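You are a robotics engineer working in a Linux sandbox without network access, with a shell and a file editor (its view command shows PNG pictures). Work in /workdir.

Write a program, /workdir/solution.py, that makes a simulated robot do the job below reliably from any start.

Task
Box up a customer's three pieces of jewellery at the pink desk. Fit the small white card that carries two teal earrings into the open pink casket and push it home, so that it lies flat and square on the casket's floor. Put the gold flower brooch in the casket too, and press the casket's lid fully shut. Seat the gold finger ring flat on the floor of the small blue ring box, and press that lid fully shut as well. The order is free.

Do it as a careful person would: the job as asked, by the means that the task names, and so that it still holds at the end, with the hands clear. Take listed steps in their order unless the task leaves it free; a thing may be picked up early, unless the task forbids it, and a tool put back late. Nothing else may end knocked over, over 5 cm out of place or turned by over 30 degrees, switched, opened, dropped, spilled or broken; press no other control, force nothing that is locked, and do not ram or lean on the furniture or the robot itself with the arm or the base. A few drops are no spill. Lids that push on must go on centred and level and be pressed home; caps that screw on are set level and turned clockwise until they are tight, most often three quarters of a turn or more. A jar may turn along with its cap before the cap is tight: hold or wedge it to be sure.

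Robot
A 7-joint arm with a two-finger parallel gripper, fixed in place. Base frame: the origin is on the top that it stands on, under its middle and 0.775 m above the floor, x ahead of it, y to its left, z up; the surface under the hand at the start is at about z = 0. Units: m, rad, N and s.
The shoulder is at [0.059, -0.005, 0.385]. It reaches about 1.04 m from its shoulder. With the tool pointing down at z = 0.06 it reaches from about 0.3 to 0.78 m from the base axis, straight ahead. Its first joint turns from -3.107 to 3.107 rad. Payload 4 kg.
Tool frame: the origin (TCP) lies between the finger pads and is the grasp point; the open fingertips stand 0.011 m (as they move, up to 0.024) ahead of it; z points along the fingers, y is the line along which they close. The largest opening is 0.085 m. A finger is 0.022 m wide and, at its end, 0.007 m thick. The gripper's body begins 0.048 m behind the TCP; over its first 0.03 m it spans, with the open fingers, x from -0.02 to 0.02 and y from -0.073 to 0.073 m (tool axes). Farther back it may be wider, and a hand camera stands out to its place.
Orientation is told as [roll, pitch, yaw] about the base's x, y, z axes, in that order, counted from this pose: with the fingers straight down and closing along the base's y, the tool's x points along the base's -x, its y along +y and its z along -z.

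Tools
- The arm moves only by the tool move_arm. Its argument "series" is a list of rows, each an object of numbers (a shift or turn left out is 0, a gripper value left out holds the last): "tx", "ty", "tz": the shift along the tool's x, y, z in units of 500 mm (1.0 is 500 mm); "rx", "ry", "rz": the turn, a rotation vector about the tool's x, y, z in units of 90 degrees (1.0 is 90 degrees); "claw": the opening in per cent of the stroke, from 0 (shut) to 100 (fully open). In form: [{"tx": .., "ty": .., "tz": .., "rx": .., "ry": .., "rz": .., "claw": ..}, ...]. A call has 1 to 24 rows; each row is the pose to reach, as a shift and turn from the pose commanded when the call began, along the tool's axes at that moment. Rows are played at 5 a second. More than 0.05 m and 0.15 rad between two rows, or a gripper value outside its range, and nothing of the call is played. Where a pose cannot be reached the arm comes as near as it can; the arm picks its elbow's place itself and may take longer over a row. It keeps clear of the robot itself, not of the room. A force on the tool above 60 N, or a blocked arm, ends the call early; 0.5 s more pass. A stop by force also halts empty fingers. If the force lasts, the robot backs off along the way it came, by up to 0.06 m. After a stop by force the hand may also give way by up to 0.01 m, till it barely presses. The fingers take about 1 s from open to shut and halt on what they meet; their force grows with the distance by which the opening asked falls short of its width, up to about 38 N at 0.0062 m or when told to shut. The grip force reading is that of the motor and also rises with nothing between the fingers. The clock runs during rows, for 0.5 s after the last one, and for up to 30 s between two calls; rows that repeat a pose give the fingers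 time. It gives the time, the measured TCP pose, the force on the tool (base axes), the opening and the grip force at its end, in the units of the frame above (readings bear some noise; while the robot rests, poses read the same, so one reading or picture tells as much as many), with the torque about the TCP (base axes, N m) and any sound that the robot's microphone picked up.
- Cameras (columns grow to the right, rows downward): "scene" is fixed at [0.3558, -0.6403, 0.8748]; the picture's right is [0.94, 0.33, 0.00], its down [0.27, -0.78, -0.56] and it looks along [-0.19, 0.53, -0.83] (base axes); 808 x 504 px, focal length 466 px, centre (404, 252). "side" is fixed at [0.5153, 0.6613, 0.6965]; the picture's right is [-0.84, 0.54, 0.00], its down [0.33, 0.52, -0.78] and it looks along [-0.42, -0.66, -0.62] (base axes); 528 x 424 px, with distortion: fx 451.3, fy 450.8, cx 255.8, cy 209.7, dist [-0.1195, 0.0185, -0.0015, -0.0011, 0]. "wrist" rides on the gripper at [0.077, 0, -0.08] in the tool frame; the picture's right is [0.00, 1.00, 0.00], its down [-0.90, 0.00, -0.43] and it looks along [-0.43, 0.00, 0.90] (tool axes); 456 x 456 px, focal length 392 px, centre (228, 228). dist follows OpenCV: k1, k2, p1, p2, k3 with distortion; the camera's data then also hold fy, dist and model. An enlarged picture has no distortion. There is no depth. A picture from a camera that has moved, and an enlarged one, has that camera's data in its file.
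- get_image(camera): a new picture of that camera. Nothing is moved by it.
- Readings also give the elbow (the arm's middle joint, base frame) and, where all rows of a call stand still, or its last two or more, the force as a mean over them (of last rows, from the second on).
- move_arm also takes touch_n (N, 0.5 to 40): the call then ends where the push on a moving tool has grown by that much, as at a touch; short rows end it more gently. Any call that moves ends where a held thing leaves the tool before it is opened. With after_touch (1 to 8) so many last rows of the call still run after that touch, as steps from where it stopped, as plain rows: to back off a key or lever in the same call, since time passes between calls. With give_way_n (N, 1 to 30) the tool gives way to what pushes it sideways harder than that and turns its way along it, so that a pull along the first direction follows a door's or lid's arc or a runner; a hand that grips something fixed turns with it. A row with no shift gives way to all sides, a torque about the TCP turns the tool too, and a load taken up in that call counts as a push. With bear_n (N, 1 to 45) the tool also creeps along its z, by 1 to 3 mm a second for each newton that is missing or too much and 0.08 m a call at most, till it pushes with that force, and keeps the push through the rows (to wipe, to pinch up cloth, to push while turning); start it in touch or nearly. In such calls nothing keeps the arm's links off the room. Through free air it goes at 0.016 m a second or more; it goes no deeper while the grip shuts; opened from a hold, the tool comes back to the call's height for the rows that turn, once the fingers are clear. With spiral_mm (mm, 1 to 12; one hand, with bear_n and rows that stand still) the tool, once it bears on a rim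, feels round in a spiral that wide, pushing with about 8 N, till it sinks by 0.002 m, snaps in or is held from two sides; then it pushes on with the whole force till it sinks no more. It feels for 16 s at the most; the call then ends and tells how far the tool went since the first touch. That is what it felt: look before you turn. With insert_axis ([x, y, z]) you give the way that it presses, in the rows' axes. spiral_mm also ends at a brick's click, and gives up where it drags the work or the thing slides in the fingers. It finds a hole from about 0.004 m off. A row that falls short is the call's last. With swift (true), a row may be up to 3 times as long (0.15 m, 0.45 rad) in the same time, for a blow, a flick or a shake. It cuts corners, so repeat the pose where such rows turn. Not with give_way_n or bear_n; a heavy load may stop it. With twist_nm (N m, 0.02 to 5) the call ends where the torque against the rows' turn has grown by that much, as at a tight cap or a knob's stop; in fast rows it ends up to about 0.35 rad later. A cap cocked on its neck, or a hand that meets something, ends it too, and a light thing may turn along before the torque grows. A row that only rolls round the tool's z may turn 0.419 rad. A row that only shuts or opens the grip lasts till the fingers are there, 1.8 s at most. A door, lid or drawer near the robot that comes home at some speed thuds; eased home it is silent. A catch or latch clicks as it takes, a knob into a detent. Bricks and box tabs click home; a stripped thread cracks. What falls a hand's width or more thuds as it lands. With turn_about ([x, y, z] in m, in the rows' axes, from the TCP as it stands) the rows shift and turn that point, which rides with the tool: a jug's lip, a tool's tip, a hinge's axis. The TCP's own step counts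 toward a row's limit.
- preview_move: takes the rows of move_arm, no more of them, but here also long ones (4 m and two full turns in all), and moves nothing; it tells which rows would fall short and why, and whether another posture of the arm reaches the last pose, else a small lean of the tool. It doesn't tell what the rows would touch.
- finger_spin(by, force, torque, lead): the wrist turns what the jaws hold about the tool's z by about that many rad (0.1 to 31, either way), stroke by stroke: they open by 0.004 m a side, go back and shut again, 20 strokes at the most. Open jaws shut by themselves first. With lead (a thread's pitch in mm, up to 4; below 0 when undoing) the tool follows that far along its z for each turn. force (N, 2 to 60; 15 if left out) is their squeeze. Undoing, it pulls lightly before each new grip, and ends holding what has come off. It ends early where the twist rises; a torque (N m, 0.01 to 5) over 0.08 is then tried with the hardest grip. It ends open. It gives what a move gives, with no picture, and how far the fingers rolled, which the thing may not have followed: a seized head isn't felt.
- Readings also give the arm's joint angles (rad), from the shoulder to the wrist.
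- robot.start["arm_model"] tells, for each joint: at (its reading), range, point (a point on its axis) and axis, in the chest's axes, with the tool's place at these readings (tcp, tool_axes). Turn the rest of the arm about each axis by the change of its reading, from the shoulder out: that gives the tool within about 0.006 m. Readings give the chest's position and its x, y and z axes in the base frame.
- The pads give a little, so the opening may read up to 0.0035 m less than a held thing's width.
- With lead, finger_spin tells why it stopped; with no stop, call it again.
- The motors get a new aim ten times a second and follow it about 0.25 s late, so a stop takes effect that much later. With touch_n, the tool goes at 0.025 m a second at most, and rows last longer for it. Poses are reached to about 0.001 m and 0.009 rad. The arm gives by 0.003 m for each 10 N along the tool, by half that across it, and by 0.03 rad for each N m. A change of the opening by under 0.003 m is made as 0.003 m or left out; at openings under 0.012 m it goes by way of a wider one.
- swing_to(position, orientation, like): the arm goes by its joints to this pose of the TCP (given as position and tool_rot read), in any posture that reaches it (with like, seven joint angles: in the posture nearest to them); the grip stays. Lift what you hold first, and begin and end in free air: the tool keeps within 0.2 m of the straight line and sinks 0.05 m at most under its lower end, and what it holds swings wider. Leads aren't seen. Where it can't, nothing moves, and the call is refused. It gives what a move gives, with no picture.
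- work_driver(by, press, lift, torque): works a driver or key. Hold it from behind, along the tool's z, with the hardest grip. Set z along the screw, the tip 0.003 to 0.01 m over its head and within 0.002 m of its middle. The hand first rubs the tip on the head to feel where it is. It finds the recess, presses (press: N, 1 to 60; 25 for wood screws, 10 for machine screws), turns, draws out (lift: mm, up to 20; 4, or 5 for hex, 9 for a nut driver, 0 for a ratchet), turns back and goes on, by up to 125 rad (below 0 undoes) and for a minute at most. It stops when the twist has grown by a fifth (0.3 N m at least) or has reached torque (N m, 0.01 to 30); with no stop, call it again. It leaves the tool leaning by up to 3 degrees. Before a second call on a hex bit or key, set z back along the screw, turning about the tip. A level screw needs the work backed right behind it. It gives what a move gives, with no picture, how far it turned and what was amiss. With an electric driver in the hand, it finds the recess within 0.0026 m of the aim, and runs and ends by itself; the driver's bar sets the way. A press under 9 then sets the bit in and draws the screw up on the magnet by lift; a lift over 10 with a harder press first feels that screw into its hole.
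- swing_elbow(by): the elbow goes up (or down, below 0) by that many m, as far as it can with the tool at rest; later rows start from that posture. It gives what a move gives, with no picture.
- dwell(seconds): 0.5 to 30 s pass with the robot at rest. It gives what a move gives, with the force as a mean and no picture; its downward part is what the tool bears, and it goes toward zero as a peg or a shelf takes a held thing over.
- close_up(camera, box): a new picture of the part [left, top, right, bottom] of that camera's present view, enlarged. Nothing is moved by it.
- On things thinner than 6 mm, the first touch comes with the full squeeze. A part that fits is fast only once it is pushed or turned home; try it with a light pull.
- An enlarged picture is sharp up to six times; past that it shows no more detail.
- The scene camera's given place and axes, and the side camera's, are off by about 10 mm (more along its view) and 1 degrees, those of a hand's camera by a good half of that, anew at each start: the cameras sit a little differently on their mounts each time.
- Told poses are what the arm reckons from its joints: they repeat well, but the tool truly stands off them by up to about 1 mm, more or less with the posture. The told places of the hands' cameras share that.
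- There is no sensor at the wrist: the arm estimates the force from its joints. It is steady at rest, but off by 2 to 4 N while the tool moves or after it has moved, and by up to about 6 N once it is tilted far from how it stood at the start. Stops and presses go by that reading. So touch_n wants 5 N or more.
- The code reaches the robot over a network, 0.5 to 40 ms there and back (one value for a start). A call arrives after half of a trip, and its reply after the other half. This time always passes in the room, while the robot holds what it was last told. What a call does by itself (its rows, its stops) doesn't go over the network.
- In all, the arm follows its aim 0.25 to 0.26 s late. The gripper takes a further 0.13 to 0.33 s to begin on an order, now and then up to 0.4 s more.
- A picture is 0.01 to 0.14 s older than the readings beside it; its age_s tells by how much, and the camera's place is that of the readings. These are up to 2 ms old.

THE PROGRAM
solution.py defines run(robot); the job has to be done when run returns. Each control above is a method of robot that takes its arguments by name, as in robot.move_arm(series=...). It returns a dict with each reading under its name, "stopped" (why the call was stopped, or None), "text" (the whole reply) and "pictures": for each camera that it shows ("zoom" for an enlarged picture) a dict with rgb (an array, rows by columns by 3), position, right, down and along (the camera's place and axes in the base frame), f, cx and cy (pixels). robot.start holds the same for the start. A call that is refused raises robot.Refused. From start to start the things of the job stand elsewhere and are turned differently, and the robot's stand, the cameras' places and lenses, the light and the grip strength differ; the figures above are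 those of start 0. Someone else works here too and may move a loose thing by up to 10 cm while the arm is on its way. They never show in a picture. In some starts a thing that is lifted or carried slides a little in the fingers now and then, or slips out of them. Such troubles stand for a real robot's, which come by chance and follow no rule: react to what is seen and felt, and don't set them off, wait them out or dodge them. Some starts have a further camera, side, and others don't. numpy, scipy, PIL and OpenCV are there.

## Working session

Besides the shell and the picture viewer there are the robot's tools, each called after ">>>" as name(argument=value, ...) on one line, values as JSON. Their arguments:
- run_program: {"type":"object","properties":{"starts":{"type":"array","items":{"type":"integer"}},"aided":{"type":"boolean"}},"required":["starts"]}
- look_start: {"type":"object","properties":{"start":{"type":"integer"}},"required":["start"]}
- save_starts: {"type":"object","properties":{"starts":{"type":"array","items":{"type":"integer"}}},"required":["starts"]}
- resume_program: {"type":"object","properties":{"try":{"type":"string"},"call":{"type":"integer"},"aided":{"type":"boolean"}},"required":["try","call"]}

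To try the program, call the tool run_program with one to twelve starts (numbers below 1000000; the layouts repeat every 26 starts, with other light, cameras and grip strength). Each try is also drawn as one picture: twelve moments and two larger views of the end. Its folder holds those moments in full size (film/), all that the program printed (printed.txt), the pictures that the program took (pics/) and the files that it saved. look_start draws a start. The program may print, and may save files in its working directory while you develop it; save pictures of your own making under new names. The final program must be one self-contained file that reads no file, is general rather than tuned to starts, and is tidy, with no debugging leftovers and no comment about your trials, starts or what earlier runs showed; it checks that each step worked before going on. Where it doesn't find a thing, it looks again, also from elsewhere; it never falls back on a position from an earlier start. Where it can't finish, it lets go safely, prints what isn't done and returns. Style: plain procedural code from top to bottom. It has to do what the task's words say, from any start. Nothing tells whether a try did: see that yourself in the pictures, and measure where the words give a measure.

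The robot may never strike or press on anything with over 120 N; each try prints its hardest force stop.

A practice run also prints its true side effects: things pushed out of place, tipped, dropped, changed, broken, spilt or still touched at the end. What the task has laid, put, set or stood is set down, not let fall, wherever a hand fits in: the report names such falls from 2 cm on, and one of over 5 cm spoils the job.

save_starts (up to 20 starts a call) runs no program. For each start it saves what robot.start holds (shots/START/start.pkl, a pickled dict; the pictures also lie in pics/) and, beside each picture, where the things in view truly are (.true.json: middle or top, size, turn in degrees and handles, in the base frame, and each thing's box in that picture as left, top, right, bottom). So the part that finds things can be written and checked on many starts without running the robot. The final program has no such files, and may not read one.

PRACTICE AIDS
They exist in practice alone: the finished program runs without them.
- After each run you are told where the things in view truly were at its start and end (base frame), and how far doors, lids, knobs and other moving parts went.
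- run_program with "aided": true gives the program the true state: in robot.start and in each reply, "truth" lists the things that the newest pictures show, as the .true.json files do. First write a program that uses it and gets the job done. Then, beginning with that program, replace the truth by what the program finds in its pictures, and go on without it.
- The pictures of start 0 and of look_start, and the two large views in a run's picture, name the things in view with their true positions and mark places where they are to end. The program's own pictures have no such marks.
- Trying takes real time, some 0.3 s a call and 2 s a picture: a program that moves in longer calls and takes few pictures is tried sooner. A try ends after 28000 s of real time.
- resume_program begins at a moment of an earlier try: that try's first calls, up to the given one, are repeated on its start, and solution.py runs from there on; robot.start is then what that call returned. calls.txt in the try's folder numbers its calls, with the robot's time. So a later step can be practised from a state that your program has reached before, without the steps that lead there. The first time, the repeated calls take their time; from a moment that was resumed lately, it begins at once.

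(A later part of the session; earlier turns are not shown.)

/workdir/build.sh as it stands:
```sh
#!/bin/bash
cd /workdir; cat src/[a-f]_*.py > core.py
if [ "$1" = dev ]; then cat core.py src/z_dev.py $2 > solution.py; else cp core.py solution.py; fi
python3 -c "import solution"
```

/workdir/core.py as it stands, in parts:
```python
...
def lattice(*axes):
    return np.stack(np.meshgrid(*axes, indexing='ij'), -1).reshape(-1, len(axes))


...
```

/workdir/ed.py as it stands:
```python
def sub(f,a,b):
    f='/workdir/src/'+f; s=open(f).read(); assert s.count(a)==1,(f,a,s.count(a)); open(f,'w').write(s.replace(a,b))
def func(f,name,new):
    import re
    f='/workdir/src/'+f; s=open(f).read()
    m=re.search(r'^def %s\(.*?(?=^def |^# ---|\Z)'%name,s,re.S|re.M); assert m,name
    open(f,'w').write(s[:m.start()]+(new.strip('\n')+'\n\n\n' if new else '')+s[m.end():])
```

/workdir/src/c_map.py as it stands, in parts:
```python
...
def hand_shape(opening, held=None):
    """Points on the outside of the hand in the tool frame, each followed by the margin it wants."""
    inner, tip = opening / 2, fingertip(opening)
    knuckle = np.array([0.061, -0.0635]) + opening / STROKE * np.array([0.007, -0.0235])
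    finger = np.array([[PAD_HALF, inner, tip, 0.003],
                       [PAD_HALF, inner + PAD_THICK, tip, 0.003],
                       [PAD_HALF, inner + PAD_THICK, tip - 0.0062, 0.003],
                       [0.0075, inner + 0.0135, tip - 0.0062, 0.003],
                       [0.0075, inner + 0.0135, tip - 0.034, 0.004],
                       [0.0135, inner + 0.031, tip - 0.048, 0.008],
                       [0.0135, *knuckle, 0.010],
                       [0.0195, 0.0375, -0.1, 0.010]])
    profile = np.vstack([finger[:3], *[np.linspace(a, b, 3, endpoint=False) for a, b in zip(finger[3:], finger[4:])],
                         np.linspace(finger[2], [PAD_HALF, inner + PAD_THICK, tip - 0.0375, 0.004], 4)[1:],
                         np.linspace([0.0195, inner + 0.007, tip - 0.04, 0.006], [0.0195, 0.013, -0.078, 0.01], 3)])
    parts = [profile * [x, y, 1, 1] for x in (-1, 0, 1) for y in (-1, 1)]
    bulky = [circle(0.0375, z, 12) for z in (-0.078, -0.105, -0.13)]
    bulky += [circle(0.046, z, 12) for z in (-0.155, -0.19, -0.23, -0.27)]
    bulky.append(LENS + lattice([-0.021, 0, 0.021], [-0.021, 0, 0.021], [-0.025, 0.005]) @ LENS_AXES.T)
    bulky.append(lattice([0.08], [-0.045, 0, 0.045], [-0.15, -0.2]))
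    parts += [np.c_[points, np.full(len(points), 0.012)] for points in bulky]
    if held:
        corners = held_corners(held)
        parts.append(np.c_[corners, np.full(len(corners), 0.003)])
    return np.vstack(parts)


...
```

```bash
cd /workdir && python3 - <<'E'
from ed import *
sub('src/c_map.py',"    bulky.append(lattice([0.08], [-0.045, 0, 0.045], [-0.15, -0.2]))\n","    bulky.append(lattice([0.08], [-0.045, 0, 0.045], [-0.15, -0.2]))\n    bulky.append(lattice([-0.05, -0.063], [-0.019, 0, 0.019], [-0.083, -0.12]))\n")
E
./build.sh dev; cat plan.py | head -60; cat lg.sh; ls; ls runs 2>/dev/null | tail
```

```text
import sys,json,glob,pickle,numpy as np,core
from core import *
from ov import N
def layout(s):
    tr={}
    for f in glob.glob('shots/%d/**/*.true.json'%s,recursive=True):
        d=json.load(open(f)); d=d if isinstance(d,list) else d.get('things',d.get('truth'))
        for t in d:
            for k,n in N.items():
                if t['name']==n:
                    c=t.get('centre',t.get('top')); tr[k]=np.array([c[0],c[1],np.radians(t['yaw']+90)])
    return tr
MAPS={'A':'runs/010_start19','B':'runs/010_start1','C':'runs/010_start23'}
def make(s):
    tr=layout(s); k='C' if s==23 else 'B' if s in (1,4,6,7,15,22) else 'A'
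    m=pickle.load(open(MAPS[k]+'/map.pkl','rb'))
    job=Record(carved=m['carved'].copy(),poses=dict(tr),lids={n:LID_OPEN for n in BOXES},last_seen={n:(0.0,p) for n,p in tr.items()},tried=[],held=None,veiled=set(),opening=0.07,tcp=np.array([.3,-.1,.22]),tool=attitude(-0.4,0,0),joints=np.zeros(7))
    job.carved[job.carved<0.02]=0
    update_heights(job); return job
class Done(Exception): pass
def fake(job,options,opening,look,without=None):
    tools,routes,costs=options(); shape=hand_shape(opening,job.held); c,i=choose(job,tools,routes,costs,shape,without)
    T=tools[i]; q=posture(routes[i,-1],T)
    job.out='%4.1f cr %.2f h%4.0f p%3.0f tw%4.0f'%(c,crowding(job,routes[i],T[None],shape,without=without).max(),np.degrees(np.arctan2(T[1,1],T[0,1])+np.pi/2),np.degrees(np.arctan2(T[2,0],-T[2,2])),np.degrees(q[3]))
    raise Done
core.line_up=fake
def one(s):
    job=make(s); o='%2d'%s
    for n in PIECES:
        try: pick(job,n)
        except Done: o+=' | '+n[0]+' '+job.out
        except Exception as e: o+=' | '+repr(e)[:30]
    return o
if __name__=='__main__':
    from multiprocessing import Pool
    for o in Pool(4).map(one,[int(a) for a in sys.argv[1:]] or range(26)): print(o)
#!/bin/bash
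# lg.sh run_start from to [all]
f=/workdir/runs/$1/log.txt
awk -v a=$2 -v b=$3 '$1>=a && $1<=b' $f | sed -e 's/ q \[[^]]*\]//' -e 's/stopped in row \([0-9]*\): the force on the tool changed.*/TOUCH\1/' -e "s/{'touch_n': \([0-9]*\)}/t\1/" -e 's/  */ /g' | if [ -z "$4" ]; then grep -v ' move \| dwel '; else cat; fi | cut -c1-200
base.py
build.sh
cal0.py
cal1.py
cal2.py
cal3.py
cf.py
core.py
e1.py
e2.py
e3.py
e4.py
e5.py
ed.py
ef.py
emp.py
ev.py
fg.py
hs.py
lay.py
lg.sh
log.txt
mm.py
mont.py
mp.py
or1.py
ov.py
pics
plan.py
rb.py
runs
rz.py
s2.py
shots
solution.py
src
start0
summ.py
sv.py
t1.py
t2.py
t3.py
t4.py
t5.py
t6.py
t7.py
v
013_start8
014_start0
015_start0
015_start11
015_start12
015_start13
015_start15
015_start16
015_start8
015_start9Traceback (most recent call last):
  File "<stdin>", line 2, in <module>
  File "/workdir/ed.py", line 2, in sub
    f='/workdir/src/'+f; s=open(f).read(); assert s.count(a)==1,(f,a,s.count(a)); open(f,'w').write(s.replace(a,b))
                           ~~~~^^^
FileNotFoundError: [Errno 2] No such file or directory: '/workdir/src/src/c_map.py'
```

```bash
cd /workdir && (time python3 plan.py) > /tmp/before.txt 2>&1; python3 - <<'E'
from ed import *
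sub('c_map.py',"    bulky.append(lattice([0.08], [-0.045, 0, 0.045], [-0.15, -0.2]))\n","    bulky.append(lattice([0.08], [-0.045, 0, 0.045], [-0.15, -0.2]))\n    bulky.append(lattice([-0.05, -0.063], [-0.019, 0, 0.019], [-0.083, -0.12]))\n")
E
./build.sh dev; python3 plan.py > /tmp/after.txt 2>&1; cat /tmp/after.txt; diff /tmp/before.txt /tmp/after.txt | grep '^<'
```

```text
 0 | r  2.2 cr 0.00 h -40 p 10 tw  24 | b  0.2 cr 0.00 h -30 p -5 tw -86 | c  0.3 cr 0.00 h -85 p  0 tw -16
 1 | r  2.1 cr 0.00 h 250 p 10 tw -16 | b  0.6 cr 0.00 h 170 p -5 tw-148 | c  0.5 cr 0.00 h -70 p-10 tw  41
 2 | r  4.9 cr 0.37 h 260 p 25 tw -66 | b  1.0 cr 0.01 h 100 p-25 tw  72 | c  0.3 cr 0.00 h -69 p  0 tw -14
 3 | r  2.1 cr 0.00 h -80 p 10 tw -31 | b  0.4 cr 0.00 h  10 p-10 tw   4 | c  0.7 cr 0.00 h 210 p-20 tw -82
 4 | r  2.1 cr 0.00 h 260 p 10 tw -14 | b  1.0 cr 0.00 h -30 p-30 tw -24 | c  0.2 cr 0.00 h 162 p  0 tw -96
 5 | r 16.1 cr 2.07 h -40 p  5 tw -10 | b  0.3 cr 0.00 h -10 p-10 tw -33 | c  0.4 cr 0.00 h -45 p  0 tw  11
 6 | r  2.3 cr 0.00 h 180 p 10 tw -95 | b  0.7 cr 0.00 h  20 p-20 tw  48 | c  0.5 cr 0.00 h 185 p-20 tw -51
 7 | r  2.3 cr 0.00 h 190 p 10 tw -87 | b  0.7 cr 0.00 h -40 p-25 tw -31 | c  0.2 cr 0.00 h 176 p  0 tw -87
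 8 | r  2.2 cr 0.00 h 240 p 10 tw -77 | b  0.4 cr 0.00 h  -0 p-15 tw  -8 | c  0.3 cr 0.00 h 257 p  0 tw -42
 9 | r  2.7 cr 0.01 h -20 p 25 tw  50 | b  2.4 cr 0.11 h 100 p 30 tw 112 | c  0.3 cr 0.00 h -73 p  0 tw   0
10 | r  2.1 cr 0.00 h -80 p 10 tw -38 | b  0.4 cr 0.02 h -60 p  0 tw -98 | c  0.2 cr 0.00 h 235 p  0 tw -80
11 | r  2.3 cr 0.00 h 220 p 10 tw -92 | b  0.2 cr 0.00 h -30 p -5 tw -80 | c  1.1 cr 0.00 h 143 p-15 tw-154
12 | r  2.3 cr 0.00 h 220 p 10 tw -88 | b  0.5 cr 0.00 h  -0 p-20 tw -37 | c  0.3 cr 0.00 h -85 p  0 tw -32
13 | r  2.3 cr 0.00 h 200 p 10 tw-106 | b  1.3 cr 0.00 h -70 p-35 tw -22 | c  0.2 cr 0.00 h 229 p  0 tw -83
14 | r  2.2 cr 0.00 h 240 p 10 tw -58 | b  1.4 cr 0.00 h  50 p-35 tw  20 | c  0.2 cr 0.00 h 214 p  0 tw -85
15 | r  3.8 cr 0.28 h 270 p 10 tw -17 | b  0.2 cr 0.00 h 240 p  0 tw -80 | c  0.3 cr 0.00 h 216 p  0 tw -42
16 | r  2.1 cr 0.00 h -80 p 10 tw -16 | b  0.2 cr 0.00 h -30 p -5 tw -84 | c  0.3 cr 0.00 h 240 p  0 tw -53
17 | r  2.9 cr 0.04 h -20 p 25 tw  48 | b  0.2 cr 0.00 h -60 p  0 tw-111 | c  0.3 cr 0.00 h 175 p -5 tw-120
18 | r  2.1 cr 0.00 h -80 p 10 tw -13 | b  0.8 cr 0.00 h  -0 p-25 tw -11 | c  1.1 cr 0.04 h -55 p-15 tw   7
19 | r  2.1 cr 0.00 h -50 p 10 tw -26 | b  0.5 cr 0.00 h  50 p-15 tw  29 | c  0.2 cr 0.00 h 213 p  0 tw -88
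20 | r  2.1 cr 0.00 h -60 p 10 tw -21 | b  0.2 cr 0.00 h -10 p -5 tw -52 | c  0.4 cr 0.00 h -36 p  0 tw  26
21 | r  2.1 cr 0.00 h -60 p 10 tw -15 | b  0.3 cr 0.00 h -70 p -5 tw-109 | c  0.4 cr 0.00 h -57 p  0 tw  12
22 | r  2.1 cr 0.00 h 250 p 10 tw -15 | b  0.3 cr 0.00 h -80 p-10 tw -37 | c  0.7 cr 0.00 h 184 p-15 tw -53
23 | r  2.8 cr 0.00 h 170 p 20 tw 123 | b  8.5 cr 1.16 h  60 p-35 tw -38 | c  0.7 cr 0.00 h  27 p  0 tw -17
24 | r  2.1 cr 0.00 h 270 p 10 tw -20 | b  0.8 cr 0.00 h  10 p-25 tw   1 | c  0.3 cr 0.00 h -77 p -5 tw  -8
25 | r  9.5 cr 1.14 h 260 p 25 tw -81 | b  0.3 cr 0.00 h  30 p -5 tw -15 | c  0.2 cr 0.00 h 203 p  0 tw-109
<  0 | r  2.2 cr 0.00 h -40 p 10 tw  24 | b  0.2 cr 0.00 h -40 p  0 tw-101 | c  0.3 cr 0.00 h -85 p  0 tw -16
<  1 | r  2.1 cr 0.00 h 250 p 10 tw -16 | b  0.4 cr 0.03 h 230 p  5 tw -96 | c  0.5 cr 0.00 h -70 p-10 tw  41
<  2 | r  4.9 cr 0.38 h 260 p 25 tw -66 | b  0.6 cr 0.00 h  20 p-20 tw  14 | c  0.3 cr 0.00 h -69 p  0 tw -14
<  3 | r  2.1 cr 0.00 h -80 p 10 tw -31 | b  0.3 cr 0.00 h  10 p  0 tw   5 | c  0.2 cr 0.00 h 210 p -5 tw -90
<  5 | r 16.3 cr 2.09 h -40 p  5 tw -10 | b  0.3 cr 0.00 h -10 p-10 tw -33 | c  0.4 cr 0.00 h -45 p  0 tw  11
<  9 | r  2.7 cr 0.01 h -20 p 25 tw  50 | b  0.3 cr 0.00 h 270 p-10 tw -97 | c  0.3 cr 0.00 h -73 p  0 tw   0
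< 10 | r  2.1 cr 0.00 h -80 p 10 tw -38 | b  0.2 cr 0.00 h -60 p  5 tw-103 | c  0.2 cr 0.00 h 235 p  0 tw -80
< 11 | r  2.3 cr 0.00 h 220 p 10 tw -92 | b  0.2 cr 0.00 h -40 p  0 tw -94 | c  1.1 cr 0.00 h 143 p-15 tw-154
< 15 | r  3.6 cr 0.25 h 270 p 10 tw -17 | b  0.2 cr 0.00 h 240 p  0 tw -80 | c  0.3 cr 0.00 h 216 p  0 tw -42
< 16 | r  2.1 cr 0.00 h -80 p 10 tw -16 | b  0.2 cr 0.00 h -40 p  0 tw -98 | c  0.3 cr 0.00 h 240 p  0 tw -53
< 23 | r  2.8 cr 0.00 h 170 p 20 tw 123 | b  8.6 cr 1.16 h  60 p-35 tw -38 | c  0.7 cr 0.00 h  27 p  0 tw -17
< 25 | r  9.6 cr 1.15 h 260 p 25 tw -81 | b  0.3 cr 0.00 h  20 p  0 tw -26 | c  0.2 cr 0.00 h 203 p  0 tw-109
< 
< real	0m18.548s
< user	0m36.056s
< sys	0m0.165s
```

>>> run_program(starts=[17,18,20,21,22,24,9,23], aided=true)

```text
start 17: the program ran to its end; ended at 323 s after 206 calls; force stops 0; side effects: none; picture: runs/016_start17/film.png
truly, at the start (base frame, m): drop earring card middle [0.226, -0.285, 0.005], turned -95.0 degrees; pink trinket casket top [0.283, -0.099, 0.024], turned -45.0 degrees; flower brooch middle [0.263, 0.25, 0.005], turned 77.0 degrees; pink trinket casket lid middle [0.327, -0.055, 0.078], turned to 100.0 degrees (shut 0.0, open 100.0); finger ring middle [0.365, -0.499, 0.003], turned -11.0 degrees; blue ring box top [0.403, -0.191, 0.012], turned -135.0 degrees; blue ring box lid middle [0.431, -0.219, 0.043], turned to 100.0 degrees (shut 0.0, open 100.0); marker cap middle [0.497, 0.114, 0.164], turned -135.0 degrees; pompom pen middle [0.508, 0.153, 0.103], turned -135.0 degrees; pencil middle [0.527, 0.124, 0.079], turned -135.0 degrees; marker pen middle [0.497, 0.114, 0.087], turned -135.0 degrees; wire bead necklace middle [0.643, -0.03, 0.163], turned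 155.0 degrees; wire bead necklace middle [0.709, -0.006, 0.181], turned 65.0 degrees; wire bead necklace middle [0.7, -0.026, 0.181], turned 65.0 degrees; pen pot middle [0.506, 0.134, 0.055], turned -135.0 degrees; wire bead necklace middle [0.676, -0.077, 0.172], turned -115.0 degrees
truly, at the end (base frame, m): drop earring card middle [0.291, -0.108, 0.029], turned -45.0 degrees; pink trinket casket top [0.283, -0.099, 0.024], turned -45.0 degrees; flower brooch middle [0.259, -0.076, 0.029], turned 22.0 degrees; pink trinket casket lid middle [0.283, -0.099, 0.057], turned to -0.0 degrees (shut 0.0, open 100.0); finger ring middle [0.405, -0.191, 0.015], turned -15.0 degrees; blue ring box top [0.404, -0.191, 0.012], turned -135.0 degrees; blue ring box lid middle [0.403, -0.19, 0.033], turned to -0.0 degrees (shut 0.0, open 100.0); trinket casket middle [0.283, -0.099, 0.02], turned -45.0 degrees; card terminal ok key middle [0.389, -0.031, 0.02], slid to -0.0 (shut 0.0, open 0.003); ring box middle [0.404, -0.191, 0.01], turned -135.0 degrees; card terminal middle [0.442, -0.046, 0.021], turned -127.0 degrees; marker cap middle [0.497, 0.114, 0.164], turned -135.0 degrees; owl picture tile middle [0.509, -0.306, 0.14], turned -138.0 degrees; size marker middle [0.411, 0.05, 0.009], turned -85.0 degrees; hand gel cap middle [0.569, -0.11, 0.097], turned -135.0 degrees; size marker middle [0.455, 0.026, 0.009], turned -115.0 degrees
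truly, parts that move: pink trinket casket lid turns from 0 (shut) to 100 (open) degrees: 100 at the start, -0 to 100 on the way, -0 at the end; blue ring box lid turns from 0 (shut) to 100 (open) degrees: 100 at the start, -0 to 100 on the way, -0 at the end; card terminal ok key slides from 0 (shut) to 3 (open) mm: -0 at the start, -0 to -0 on the way, -0 at the end; cash register seven key slides from 0 (shut) to 3 (open) mm: -0 at the start, -0 to -0 on the way, -0 at the end; cash register four key slides from 0 (shut) to 3 (open) mm: -0 at the start, -0 to -0 on the way, -0 at the end; cash register eight key slides from 0 (shut) to 3 (open) mm: -0 at the start, -0 to -0 on the way, -0 at the end; cash register one key slides from 0 (shut) to 3 (open) mm: -0 at the start, -0 to -0 on the way, -0 at the end; cash register two key slides from 0 (shut) to 3 (open) mm: -0 at the start, -0 to -0 on the way, -0 at the end
[68] pack: the fingers closed to 0 mm, which is not the ring
[206] All three pieces are packed and both lids are shut.

start 18: the program ran to its end; ended at 291 s after 188 calls; force stops 0; side effects: none; picture: runs/016_start18/film.png
truly, at the start (base frame, m): drop earring card middle [0.301, -0.44, 0.005], turned -144.0 degrees; pink trinket casket top [0.283, -0.099, 0.024], turned -45.0 degrees; flower brooch middle [0.173, 0.049, 0.005], turned 111.0 degrees; pink trinket casket lid middle [0.327, -0.055, 0.078], turned to 100.0 degrees (shut 0.0, open 100.0); finger ring middle [0.185, -0.329, 0.003], turned 53.0 degrees; blue ring box top [0.403, -0.191, 0.012], turned -135.0 degrees; blue ring box lid middle [0.431, -0.219, 0.043], turned to 100.0 degrees (shut 0.0, open 100.0); owl picture tile middle [0.509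, -0.306, 0.14], turned -138.0 degrees; church picture tile middle [0.431, -0.384, 0.14], turned -133.0 degrees; cash register seven key middle [0.53, -0.403, 0.155], slid to -0.0 (shut 0.0, open 0.003); cash register four key middle [0.5, -0.433, 0.142], slid to -0.0 (shut 0.0, open 0.003); cash register eight key middle [0.559, -0.433, 0.155], slid to -0.0 (shut 0.0, open 0.003); rose picture tile middle [0.586, -0.229, 0.14], turned -127.0 degrees; cash register one key middle [0.47, -0.463, 0.129], slid to -0.0 (shut 0.0, open 0.003); cash register five key middle [0.529, -0.462, 0.142], slid to -0.0 (shut 0.0, open 0.003); lace box lid middle [0.492, -0.306, 0.082], turned -133.0 degrees
truly, at the end (base frame, m): drop earring card middle [0.289, -0.109, 0.029], turned -45.0 degrees; pink trinket casket top [0.283, -0.099, 0.024], turned -45.0 degrees; flower brooch middle [0.258, -0.073, 0.029], turned -23.0 degrees; pink trinket casket lid middle [0.283, -0.099, 0.057], turned to -0.0 degrees (shut 0.0, open 100.0); finger ring middle [0.404, -0.192, 0.015], turned 104.0 degrees; blue ring box top [0.402, -0.191, 0.012], turned -135.0 degrees; blue ring box lid middle [0.402, -0.191, 0.033], turned to -0.0 degrees (shut 0.0, open 100.0); trinket casket middle [0.283, -0.099, 0.02], turned -45.0 degrees; card terminal ok key middle [0.389, -0.031, 0.02], slid to -0.0 (shut 0.0, open 0.003); ring box middle [0.402, -0.191, 0.01], turned -135.0 degrees; card terminal middle [0.442, -0.046, 0.021], turned -127.0 degrees; marker cap middle [0.497, 0.114, 0.164], turned -135.0 degrees; owl picture tile middle [0.509, -0.306, 0.14], turned -138.0 degrees; size marker middle [0.411, 0.05, 0.009], turned -85.0 degrees; hand gel cap middle [0.569, -0.11, 0.097], turned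 -135.0 degrees; size marker middle [0.455, 0.026, 0.009], turned -115.0 degrees
truly, parts that move: pink trinket casket lid turns from 0 (shut) to 100 (open) degrees: 100 at the start, -0 to 100 on the way, -0 at the end; blue ring box lid turns from 0 (shut) to 100 (open) degrees: 100 at the start, -0 to 100 on the way, -0 at the end; cash register seven key slides from 0 (shut) to 3 (open) mm: -0 at the start, -0 to -0 on the way, -0 at the end; cash register four key slides from 0 (shut) to 3 (open) mm: -0 at the start, -0 to -0 on the way, -0 at the end; cash register eight key slides from 0 (shut) to 3 (open) mm: -0 at the start, -0 to -0 on the way, -0 at the end; cash register one key slides from 0 (shut) to 3 (open) mm: -0 at the start, -0 to -0 on the way, -0 at the end; cash register five key slides from 0 (shut) to 3 (open) mm: -0 at the start, -0 to -0 on the way, -0 at the end; card terminal ok key slides from 0 (shut) to 3 (open) mm: -0 at the start, -0 to -0 on the way, -0 at the end
[143] pack: the card did not reach the floor of the casket
[150] pack: no way of holding the hand is within reach
[188] All three pieces are packed and both lids are shut.

start 20: the program ran to its end; ended at 1243 s after 982 calls; force stops 1, the hardest at 60 N; side effects: blue ring box was pushed out of place; blue ring box was dropped, not set down; picture: runs/016_start20/film.png
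truly, at the start (base frame, m): drop earring card middle [0.345, -0.523, 0.005], turned -126.0 degrees; pink trinket casket top [0.283, -0.099, 0.024], turned -45.0 degrees; flower brooch middle [0.22, 0.172, 0.005], turned -145.0 degrees; pink trinket casket lid middle [0.327, -0.055, 0.078], turned to 100.0 degrees (shut 0.0, open 100.0); finger ring middle [0.288, -0.209, 0.003], turned -122.0 degrees; blue ring box top [0.403, -0.191, 0.012], turned -135.0 degrees; blue ring box lid middle [0.431, -0.219, 0.043], turned to 100.0 degrees (shut 0.0, open 100.0); rose picture tile middle [0.586, -0.229, 0.14], turned -127.0 degrees; owl picture tile middle [0.509, -0.306, 0.14], turned -138.0 degrees; wire bead necklace middle [0.667, -0.097, 0.163], turned -115.0 degrees; hand gel cap middle [0.569, -0.11, 0.097], turned -135.0 degrees; wire bead necklace middle [0.676, -0.077, 0.172], turned -115.0 degrees; wire bead necklace middle [0.643, -0.03, 0.163], turned 155.0 degrees; cash register seven key middle [0.53, -0.403, 0.155], slid to -0.0 (shut 0.0, open 0.003); lace box lid middle [0.492, -0.306, 0.082], turned -133.0 degrees; wire bead necklace middle [0.7, -0.026, 0.181], turned 65.0 degrees
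truly, at the end (base frame, m): drop earring card middle [0.345, -0.521, 0.005], turned -126.0 degrees; pink trinket casket top [0.283, -0.099, 0.024], turned -45.0 degrees; flower brooch middle [0.262, -0.075, 0.029], turned 124.0 degrees; pink trinket casket lid middle [0.327, -0.055, 0.078], turned to 100.0 degrees (shut 0.0, open 100.0); finger ring middle [0.11, 0.146, 0.015], turned -94.0 degrees; blue ring box lid middle [0.147, 0.154, 0.048], turned to 72.2 degrees (shut 0.0, open 100.0); cash register one key middle [0.47, -0.463, 0.129], slid to -0.0 (shut 0.0, open 0.003); cash register two key middle [0.5, -0.492, 0.129], slid to -0.0 (shut 0.0, open 0.003); cash register three key middle [0.529, -0.521, 0.129], slid to -0.0 (shut 0.0, open 0.003); cash register four key middle [0.5, -0.433, 0.142], slid to -0.0 (shut 0.0, open 0.003); cash register five key middle [0.529, -0.462, 0.142], slid to -0.0 (shut 0.0, open 0.003); church picture tile middle [0.431, -0.384, 0.14], turned -133.0 degrees; cash register six key middle [0.559, -0.492, 0.142], slid to -0.0 (shut 0.0, open 0.003); cash register zero key middle [0.558, -0.551, 0.129], slid to -0.0 (shut 0.0, open 0.003); cash register seven key middle [0.53, -0.403, 0.155], slid to -0.0 (shut 0.0, open 0.003); cash register eight key middle [0.559, -0.433, 0.155], slid to -0.0 (shut 0.0, open 0.003)
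truly, parts that move: pink trinket casket lid turns from 0 (shut) to 100 (open) degrees: 100 at the start, 100 to 100 on the way, 100 at the end; blue ring box lid turns from 0 (shut) to 100 (open) degrees: 100 at the start, 72.2 to 100 on the way, 72.2 at the end; cash register seven key slides from 0 (shut) to 3 (open) mm: -0 at the start, -0 to -0 on the way, -0 at the end; card terminal ok key slides from 0 (shut) to 3 (open) mm: -0 at the start, -0 to -0 on the way, -0 at the end; cash register four key slides from 0 (shut) to 3 (open) mm: -0 at the start, -0 to -0 on the way, -0 at the end; cash register eight key slides from 0 (shut) to 3 (open) mm: -0 at the start, -0 to -0 on the way, -0 at the end; cash register one key slides from 0 (shut) to 3 (open) mm: -0 at the start, -0 to -0 on the way, -0 at the end; cash register two key slides from 0 (shut) to 3 (open) mm: -0 at the start, -0 to -0 on the way, -0 at the end
[196] pack: the ring was not found
[315] pack: the ring box was not found
[419] pack: the ring box was not found
[521] pack: the ring box was not found
[608] pack: the ring box was not found
[695] pack: the ring box was not found
[776] pack: the ring box was not found
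[861] pack: the ring box was not found
[925] pack: the card did not reach the floor of the casket
[933] pack: the arm was stopped: stopped in row 20: the force on the tool passed its limit at 60 N (the readings are from after the stop); the commanded pose is now the measured one
[968] pack: the arm fell short of its way
[978] pack: the arm fell short of its way
[979] pack: the arm fell short of its way
[980] pack: the arm fell short of its way
[981] pack: the arm fell short of its way
[982] pack: the arm fell short of its way
[982] Not done: the ring is not packed; the ring box is not shut; the card is not packed; the casket is not shut.

start 21: the program ran to its end; ended at 267 s after 167 calls; force stops 0; side effects: none; picture: runs/016_start21/film.png
truly, at the start (base frame, m): drop earring card middle [0.199, -0.361, 0.005], turned -147.0 degrees; pink trinket casket top [0.283, -0.099, 0.024], turned -45.0 degrees; flower brooch middle [0.288, 0.218, 0.005], turned -67.0 degrees; pink trinket casket lid middle [0.327, -0.055, 0.078], turned to 100.0 degrees (shut 0.0, open 100.0); finger ring middle [0.313, -0.269, 0.003], turned -165.0 degrees; blue ring box top [0.403, -0.191, 0.012], turned -135.0 degrees; blue ring box lid middle [0.431, -0.219, 0.043], turned to 100.0 degrees (shut 0.0, open 100.0); wire bead necklace middle [0.643, -0.03, 0.163], turned 155.0 degrees; wire bead necklace middle [0.676, -0.077, 0.172], turned -115.0 degrees; wire bead necklace middle [0.667, -0.097, 0.163], turned -115.0 degrees; wire bead necklace middle [0.7, -0.026, 0.181], turned 65.0 degrees; hand gel cap middle [0.569, -0.111, 0.097], turned -135.0 degrees; wire bead necklace middle [0.709, -0.006, 0.181], turned 65.0 degrees; rose picture tile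 middle [0.586, -0.229, 0.14], turned -127.0 degrees; marker cap middle [0.497, 0.114, 0.164], turned -135.0 degrees; wire bead necklace middle [0.733, -0.073, 0.172], turned -25.0 degrees
truly, at the end (base frame, m): drop earring card middle [0.293, -0.109, 0.029], turned 135.0 degrees; pink trinket casket top [0.283, -0.099, 0.024], turned -45.0 degrees; flower brooch middle [0.26, -0.075, 0.029], turned -145.0 degrees; pink trinket casket lid middle [0.283, -0.099, 0.057], turned to -0.0 degrees (shut 0.0, open 100.0); finger ring middle [0.405, -0.192, 0.015], turned -148.0 degrees; blue ring box top [0.404, -0.191, 0.012], turned -135.0 degrees; blue ring box lid middle [0.403, -0.191, 0.033], turned to -0.0 degrees (shut 0.0, open 100.0); trinket casket middle [0.283, -0.099, 0.02], turned -45.0 degrees; card terminal ok key middle [0.389, -0.031, 0.02], slid to -0.0 (shut 0.0, open 0.003); ring box middle [0.404, -0.191, 0.01], turned -135.0 degrees; card terminal middle [0.442, -0.046, 0.021], turned -127.0 degrees; marker cap middle [0.497, 0.114, 0.164], turned -135.0 degrees; owl picture tile middle [0.509, -0.306, 0.14], turned -138.0 degrees; size marker middle [0.411, 0.05, 0.009], turned -85.0 degrees; hand gel cap middle [0.569, -0.111, 0.097], turned -135.0 degrees; church picture tile middle [0.431, -0.384, 0.14], turned -133.0 degrees
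truly, parts that move: pink trinket casket lid turns from 0 (shut) to 100 (open) degrees: 100 at the start, -0 to 100 on the way, -0 at the end; blue ring box lid turns from 0 (shut) to 100 (open) degrees: 100 at the start, -0 to 100 on the way, -0 at the end; card terminal ok key slides from 0 (shut) to 3 (open) mm: -0 at the start, -0 to -0 on the way, -0 at the end; cash register seven key slides from 0 (shut) to 3 (open) mm: -0 at the start, -0 to -0 on the way, -0 at the end; cash register four key slides from 0 (shut) to 3 (open) mm: -0 at the start, -0 to -0 on the way, -0 at the end; cash register eight key slides from 0 (shut) to 3 (open) mm: -0 at the start, -0 to -0 on the way, -0 at the end; pink desk middle drawer slides from 0 (shut) to 220 (open) mm: 0 at the start, 0 to 0 on the way, 0 at the end; cash register one key slides from 0 (shut) to 3 (open) mm: -0 at the start, -0 to -0 on the way, -0 at the end
[167] All three pieces are packed and both lids are shut.

start 22: the program ran to its end; ended at 424 s after 295 calls; force stops 0; side effects: none; picture: runs/016_start22/film.png
truly, at the start (base frame, m): drop earring card middle [0.005, -0.189, 0.005], turned -87.0 degrees; pink trinket casket top [0.13, -0.27, 0.024], turned -90.0 degrees; flower brooch middle [0.234, -0.117, 0.005], turned 170.0 degrees; pink trinket casket lid middle [0.193, -0.27, 0.078], turned to 100.0 degrees (shut 0.0, open 100.0); finger ring middle [0.018, -0.326, 0.003], turned -45.0 degrees; blue ring box top [0.15, -0.42, 0.012], turned 180.0 degrees; blue ring box lid middle [0.15, -0.46, 0.043], turned to 100.0 degrees (shut 0.0, open 100.0); hand gel cap middle [0.324, -0.48, 0.097], turned 180.0 degrees; marker cap middle [0.432, -0.271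, 0.164], turned 180.0 degrees; rose picture tile middle [0.253, -0.576, 0.14], turned -172.0 degrees; wire bead necklace middle [0.433, -0.476, 0.163], turned 110.0 degrees; owl picture tile middle [0.143, -0.576, 0.14], turned 177.0 degrees; wire bead necklace middle [0.403, -0.54, 0.163], turned -160.0 degrees; wire bead necklace middle [0.423, -0.533, 0.172], turned -160.0 degrees; card terminal middle [0.28, -0.345, 0.021], turned -172.0 degrees; card terminal ok key middle [0.253, -0.297, 0.02], slid to -0.0 (shut 0.0, open 0.003)
truly, at the end (base frame, m): drop earring card middle [0.13, -0.282, 0.029], turned -93.0 degrees; pink trinket casket top [0.13, -0.27, 0.024], turned -90.0 degrees; flower brooch middle [0.134, -0.235, 0.029], turned 67.0 degrees; pink trinket casket lid middle [0.193, -0.27, 0.078], turned to 100.0 degrees (shut 0.0, open 100.0); finger ring middle [0.149, -0.421, 0.015], turned 0.0 degrees; blue ring box top [0.15, -0.42, 0.012], turned 180.0 degrees; blue ring box lid middle [0.15, -0.42, 0.033], turned to -0.0 degrees (shut 0.0, open 100.0); trinket casket middle [0.13, -0.27, 0.02], turned -90.0 degrees; card terminal ok key middle [0.253, -0.297, 0.02], slid to -0.0 (shut 0.0, open 0.003); ring box middle [0.15, -0.42, 0.01], turned 180.0 degrees; card terminal middle [0.28, -0.345, 0.021], turned -172.0 degrees; owl picture tile middle [0.143, -0.576, 0.14], turned 177.0 degrees; marker cap middle [0.432, -0.271, 0.164], turned 180.0 degrees; church picture tile middle [0.033, -0.576, 0.14], turned -178.0 degrees; hand gel cap middle [0.324, -0.48, 0.097], turned 180.0 degrees; size marker middle [0.326, -0.256, 0.009], turned -130.0 degrees
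truly, parts that move: pink trinket casket lid turns from 0 (shut) to 100 (open) degrees: 100 at the start, 100 to 100 on the way, 100 at the end; blue ring box lid turns from 0 (shut) to 100 (open) degrees: 100 at the start, -0 to 100 on the way, -0 at the end; card terminal ok key slides from 0 (shut) to 3 (open) mm: -0 at the start, -0 to -0 on the way, -0 at the end; cash register seven key slides from 0 (shut) to 3 (open) mm: -0 at the start, -0 to -0 on the way, -0 at the end; cash register four key slides from 0 (shut) to 3 (open) mm: -0 at the start, -0 to -0 on the way, -0 at the end; cash register one key slides from 0 (shut) to 3 (open) mm: -0 at the start, -0 to -0 on the way, -0 at the end; cash register eight key slides from 0 (shut) to 3 (open) mm: -0 at the start, -0 to -0 on the way, -0 at the end; cash register five key slides from 0 (shut) to 3 (open) mm: -0 at the start, -0 to -0 on the way, -0 at the end
[66] pack: the ring slipped out of the fingers
[151] pack: the fingers met something over the card
[172] pack: the fingers met something over the card
[187] pack: the fingers met something over the card
[205] pack: the fingers met something over the card
[226] pack: the fingers met something over the card
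[238] pack: the fingers met something over the card
[252] pack: the fingers met something over the card
[290] pack: the card does not lie well in the casket
[295] Not done: the card is not packed; the casket is not shut.

start 24: the program ran to its end; ended at 287 s after 187 calls; force stops 0; side effects: none; picture: runs/016_start24/film.png
truly, at the start (base frame, m): drop earring card middle [0.148, -0.221, 0.005], turned 13.0 degrees; pink trinket casket top [0.283, -0.099, 0.024], turned -45.0 degrees; flower brooch middle [0.199, 0.022, 0.005], turned -87.0 degrees; pink trinket casket lid middle [0.327, -0.055, 0.078], turned to 100.0 degrees (shut 0.0, open 100.0); finger ring middle [0.169, -0.356, 0.003], turned -140.0 degrees; blue ring box top [0.403, -0.191, 0.012], turned -135.0 degrees; blue ring box lid middle [0.431, -0.219, 0.043], turned to 100.0 degrees (shut 0.0, open 100.0); marker cap middle [0.497, 0.114, 0.164], turned -135.0 degrees; wire bead necklace middle [0.643, -0.03, 0.163], turned 155.0 degrees; pompom pen middle [0.508, 0.153, 0.103], turned -135.0 degrees; wire bead necklace middle [0.709, -0.006, 0.181], turned 65.0 degrees; wire bead necklace middle [0.7, -0.026, 0.181], turned 65.0 degrees; wire bead necklace middle [0.676, -0.077, 0.172], turned -115.0 degrees; pencil middle [0.527, 0.124, 0.079], turned -135.0 degrees; wire bead necklace middle [0.667, -0.097, 0.163], turned -115.0 degrees; marker pen middle [0.497, 0.114, 0.087], turned -135.0 degrees
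truly, at the end (base frame, m): drop earring card middle [0.291, -0.107, 0.029], turned -45.0 degrees; pink trinket casket top [0.283, -0.099, 0.024], turned -45.0 degrees; flower brooch middle [0.256, -0.078, 0.029], turned 148.0 degrees; pink trinket casket lid middle [0.283, -0.099, 0.057], turned to -0.0 degrees (shut 0.0, open 100.0); finger ring middle [0.405, -0.188, 0.015], turned 132.0 degrees; blue ring box top [0.403, -0.191, 0.012], turned -135.0 degrees; blue ring box lid middle [0.403, -0.191, 0.033], turned to -0.0 degrees (shut 0.0, open 100.0); trinket casket middle [0.283, -0.099, 0.02], turned -45.0 degrees; card terminal ok key middle [0.389, -0.031, 0.02], slid to -0.0 (shut 0.0, open 0.003); ring box middle [0.403, -0.191, 0.01], turned -135.0 degrees; card terminal middle [0.442, -0.046, 0.021], turned -127.0 degrees; marker cap middle [0.497, 0.114, 0.164], turned -135.0 degrees; owl picture tile middle [0.509, -0.306, 0.14], turned -138.0 degrees; size marker middle [0.411, 0.05, 0.009], turned -85.0 degrees; hand gel cap middle [0.569, -0.11, 0.097], turned -135.0 degrees; church picture tile middle [0.431, -0.384, 0.14], turned -133.0 degrees
truly, parts that move: pink trinket casket lid turns from 0 (shut) to 100 (open) degrees: 100 at the start, -0 to 100 on the way, -0 at the end; blue ring box lid turns from 0 (shut) to 100 (open) degrees: 100 at the start, -0 to 100 on the way, -0 at the end; card terminal ok key slides from 0 (shut) to 3 (open) mm: -0 at the start, -0 to -0 on the way, -0 at the end; cash register seven key slides from 0 (shut) to 3 (open) mm: -0 at the start, -0 to -0 on the way, -0 at the end; cash register four key slides from 0 (shut) to 3 (open) mm: -0 at the start, -0 to -0 on the way, -0 at the end; cash register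 eight key slides from 0 (shut) to 3 (open) mm: -0 at the start, -0 to -0 on the way, -0 at the end; cash register one key slides from 0 (shut) to 3 (open) mm: -0 at the start, -0 to -0 on the way, -0 at the end; cash register two key slides from 0 (shut) to 3 (open) mm: -0 at the start, -0 to -0 on the way, -0 at the end
[63] pack: the fingers closed to 0 mm, which is not the ring
[89] pack: the ring slipped out of the fingers
[187] All three pieces are packed and both lids are shut.

start 9: the program ran to its end; ended at 286 s after 182 calls; force stops 0; side effects: none; picture: runs/016_start9/film.png
truly, at the start (base frame, m): drop earring card middle [0.149, -0.3, 0.005], turned -163.0 degrees; pink trinket casket top [0.283, -0.099, 0.024], turned -45.0 degrees; flower brooch middle [0.356, 0.088, 0.005], turned -61.0 degrees; pink trinket casket lid middle [0.327, -0.055, 0.078], turned to 100.0 degrees (shut 0.0, open 100.0); finger ring middle [0.335, -0.467, 0.003], turned 56.0 degrees; blue ring box top [0.403, -0.191, 0.012], turned -135.0 degrees; blue ring box lid middle [0.431, -0.219, 0.043], turned to 100.0 degrees (shut 0.0, open 100.0); marker cap middle [0.497, 0.114, 0.164], turned -135.0 degrees; pompom pen middle [0.508, 0.153, 0.103], turned -135.0 degrees; wire bead necklace middle [0.643, -0.03, 0.163], turned 155.0 degrees; pencil middle [0.527, 0.124, 0.079], turned -135.0 degrees; marker pen middle [0.497, 0.114, 0.087], turned -135.0 degrees; wire bead necklace middle [0.709, -0.006, 0.181], turned 65.0 degrees; wire bead necklace middle [0.7, -0.026, 0.181], turned 65.0 degrees; pen pot middle [0.506, 0.134, 0.055], turned -135.0 degrees; wire bead necklace middle [0.676, -0.077, 0.172], turned -115.0 degrees
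truly, at the end (base frame, m): drop earring card middle [0.29, -0.107, 0.029], turned 136.0 degrees; pink trinket casket top [0.282, -0.098, 0.024], turned -45.0 degrees; flower brooch middle [0.255, -0.076, 0.029], turned -81.0 degrees; pink trinket casket lid middle [0.282, -0.098, 0.057], turned to -0.0 degrees (shut 0.0, open 100.0); blue ring box top [0.403, -0.192, 0.012], turned -135.0 degrees; blue ring box lid middle [0.403, -0.192, 0.033], turned to -0.0 degrees (shut 0.0, open 100.0); trinket casket middle [0.282, -0.098, 0.02], turned -45.0 degrees; card terminal ok key middle [0.389, -0.031, 0.02], slid to -0.0 (shut 0.0, open 0.003); ring box middle [0.403, -0.192, 0.01], turned -135.0 degrees; card terminal middle [0.442, -0.046, 0.021], turned -127.0 degrees; marker cap middle [0.497, 0.114, 0.164], turned -135.0 degrees; owl picture tile middle [0.509, -0.306, 0.14], turned -138.0 degrees; size marker middle [0.411, 0.05, 0.009], turned -85.0 degrees; hand gel cap middle [0.569, -0.11, 0.097], turned -135.0 degrees; size marker middle [0.455, 0.026, 0.009], turned -115.0 degrees; church picture tile middle [0.431, -0.384, 0.14], turned -133.0 degrees
truly, parts that move: pink trinket casket lid turns from 0 (shut) to 100 (open) degrees: 100 at the start, -0 to 100 on the way, -0 at the end; blue ring box lid turns from 0 (shut) to 100 (open) degrees: 100 at the start, -0 to 100 on the way, -0 at the end; card terminal ok key slides from 0 (shut) to 3 (open) mm: -0 at the start, -0 to -0 on the way, -0 at the end; cash register seven key slides from 0 (shut) to 3 (open) mm: -0 at the start, -0 to -0 on the way, -0 at the end; cash register four key slides from 0 (shut) to 3 (open) mm: -0 at the start, -0 to -0 on the way, -0 at the end; cash register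 eight key slides from 0 (shut) to 3 (open) mm: -0 at the start, -0 to -0 on the way, -0 at the end; cash register one key slides from 0 (shut) to 3 (open) mm: -0 at the start, -0 to -0 on the way, -0 at the end; cash register two key slides from 0 (shut) to 3 (open) mm: -0 at the start, -0 to -0 on the way, -0 at the end
[182] All three pieces are packed and both lids are shut.

start 23: the program ran to its end; ended at 243 s after 152 calls; force stops 0; side effects: none; picture: runs/016_start23/film.png
truly, at the start (base frame, m): drop earring card middle [0.33, 0.24, 0.005], turned -63.0 degrees; pink trinket casket top [0.099, 0.283, 0.024], turned 45.0 degrees; flower brooch middle [-0.085, 0.239, 0.005], turned -40.0 degrees; pink trinket casket lid middle [0.054, 0.327, 0.078], turned to 100.0 degrees (shut 0.0, open 100.0); finger ring middle [0.139, 0.218, 0.003], turned -20.0 degrees; blue ring box top [0.191, 0.403, 0.012], turned -45.0 degrees; blue ring box lid middle [0.219, 0.431, 0.043], turned to 100.0 degrees (shut 0.0, open 100.0); wire bead necklace middle [0.03, 0.643, 0.163], turned -115.0 degrees; marker cap middle [-0.114, 0.497, 0.164], turned -45.0 degrees; wire bead necklace middle [0.077, 0.676, 0.172], turned -25.0 degrees; hand gel cap middle [0.11, 0.569, 0.097], turned -45.0 degrees; wire bead necklace middle [0.097, 0.667, 0.163], turned -25.0 degrees; wire bead necklace middle [0.026, 0.7, 0.181], turned 155.0 degrees; wire bead necklace middle [0.006, 0.709, 0.181], turned 155.0 degrees; rose picture tile middle [0.229, 0.586, 0.14], turned -37.0 degrees; pompom pen middle [-0.153, 0.508, 0.103], turned -45.0 degrees
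truly, at the end (base frame, m): drop earring card middle [0.108, 0.291, 0.029], turned -135.0 degrees; pink trinket casket top [0.099, 0.283, 0.024], turned 45.0 degrees; flower brooch middle [0.074, 0.261, 0.029], turned -108.0 degrees; pink trinket casket lid middle [0.099, 0.283, 0.057], turned to -0.0 degrees (shut 0.0, open 100.0); blue ring box top [0.191, 0.403, 0.012], turned -45.0 degrees; blue ring box lid middle [0.19, 0.403, 0.033], turned to -0.0 degrees (shut 0.0, open 100.0); trinket casket middle [0.099, 0.283, 0.02], turned 45.0 degrees; card terminal ok key middle [0.031, 0.389, 0.02], slid to -0.0 (shut 0.0, open 0.003); ring box middle [0.191, 0.403, 0.01], turned -45.0 degrees; card terminal middle [0.046, 0.442, 0.021], turned -37.0 degrees; marker cap middle [-0.114, 0.497, 0.164], turned -45.0 degrees; owl picture tile middle [0.306, 0.509, 0.14], turned -48.0 degrees; size marker middle [-0.05, 0.411, 0.009], turned 5.0 degrees; hand gel cap middle [0.11, 0.569, 0.097], turned -45.0 degrees; size marker middle [-0.026, 0.455, 0.009], turned -25.0 degrees; church picture tile middle [0.384, 0.431, 0.14], turned -43.0 degrees
truly, parts that move: pink trinket casket lid turns from 0 (shut) to 100 (open) degrees: 100 at the start, -0 to 100 on the way, -0 at the end; blue ring box lid turns from 0 (shut) to 100 (open) degrees: 100 at the start, -0 to 100 on the way, -0 at the end; card terminal ok key slides from 0 (shut) to 3 (open) mm: -0 at the start, -0 to -0 on the way, -0 at the end; cash register seven key slides from 0 (shut) to 3 (open) mm: -0 at the start, -0 to -0 on the way, -0 at the end; cash register four key slides from 0 (shut) to 3 (open) mm: -0 at the start, -0 to -0 on the way, -0 at the end; cash register eight key slides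 from 0 (shut) to 3 (open) mm: -0 at the start, -0 to -0 on the way, -0 at the end; cash register one key slides from 0 (shut) to 3 (open) mm: -0 at the start, -0 to -0 on the way, -0 at the end; cash register five key slides from 0 (shut) to 3 (open) mm: -0 at the start, -0 to -0 on the way, -0 at the end
[54] pack: the ring slipped out of the fingers
[152] All three pieces are packed and both lids are shut.
```

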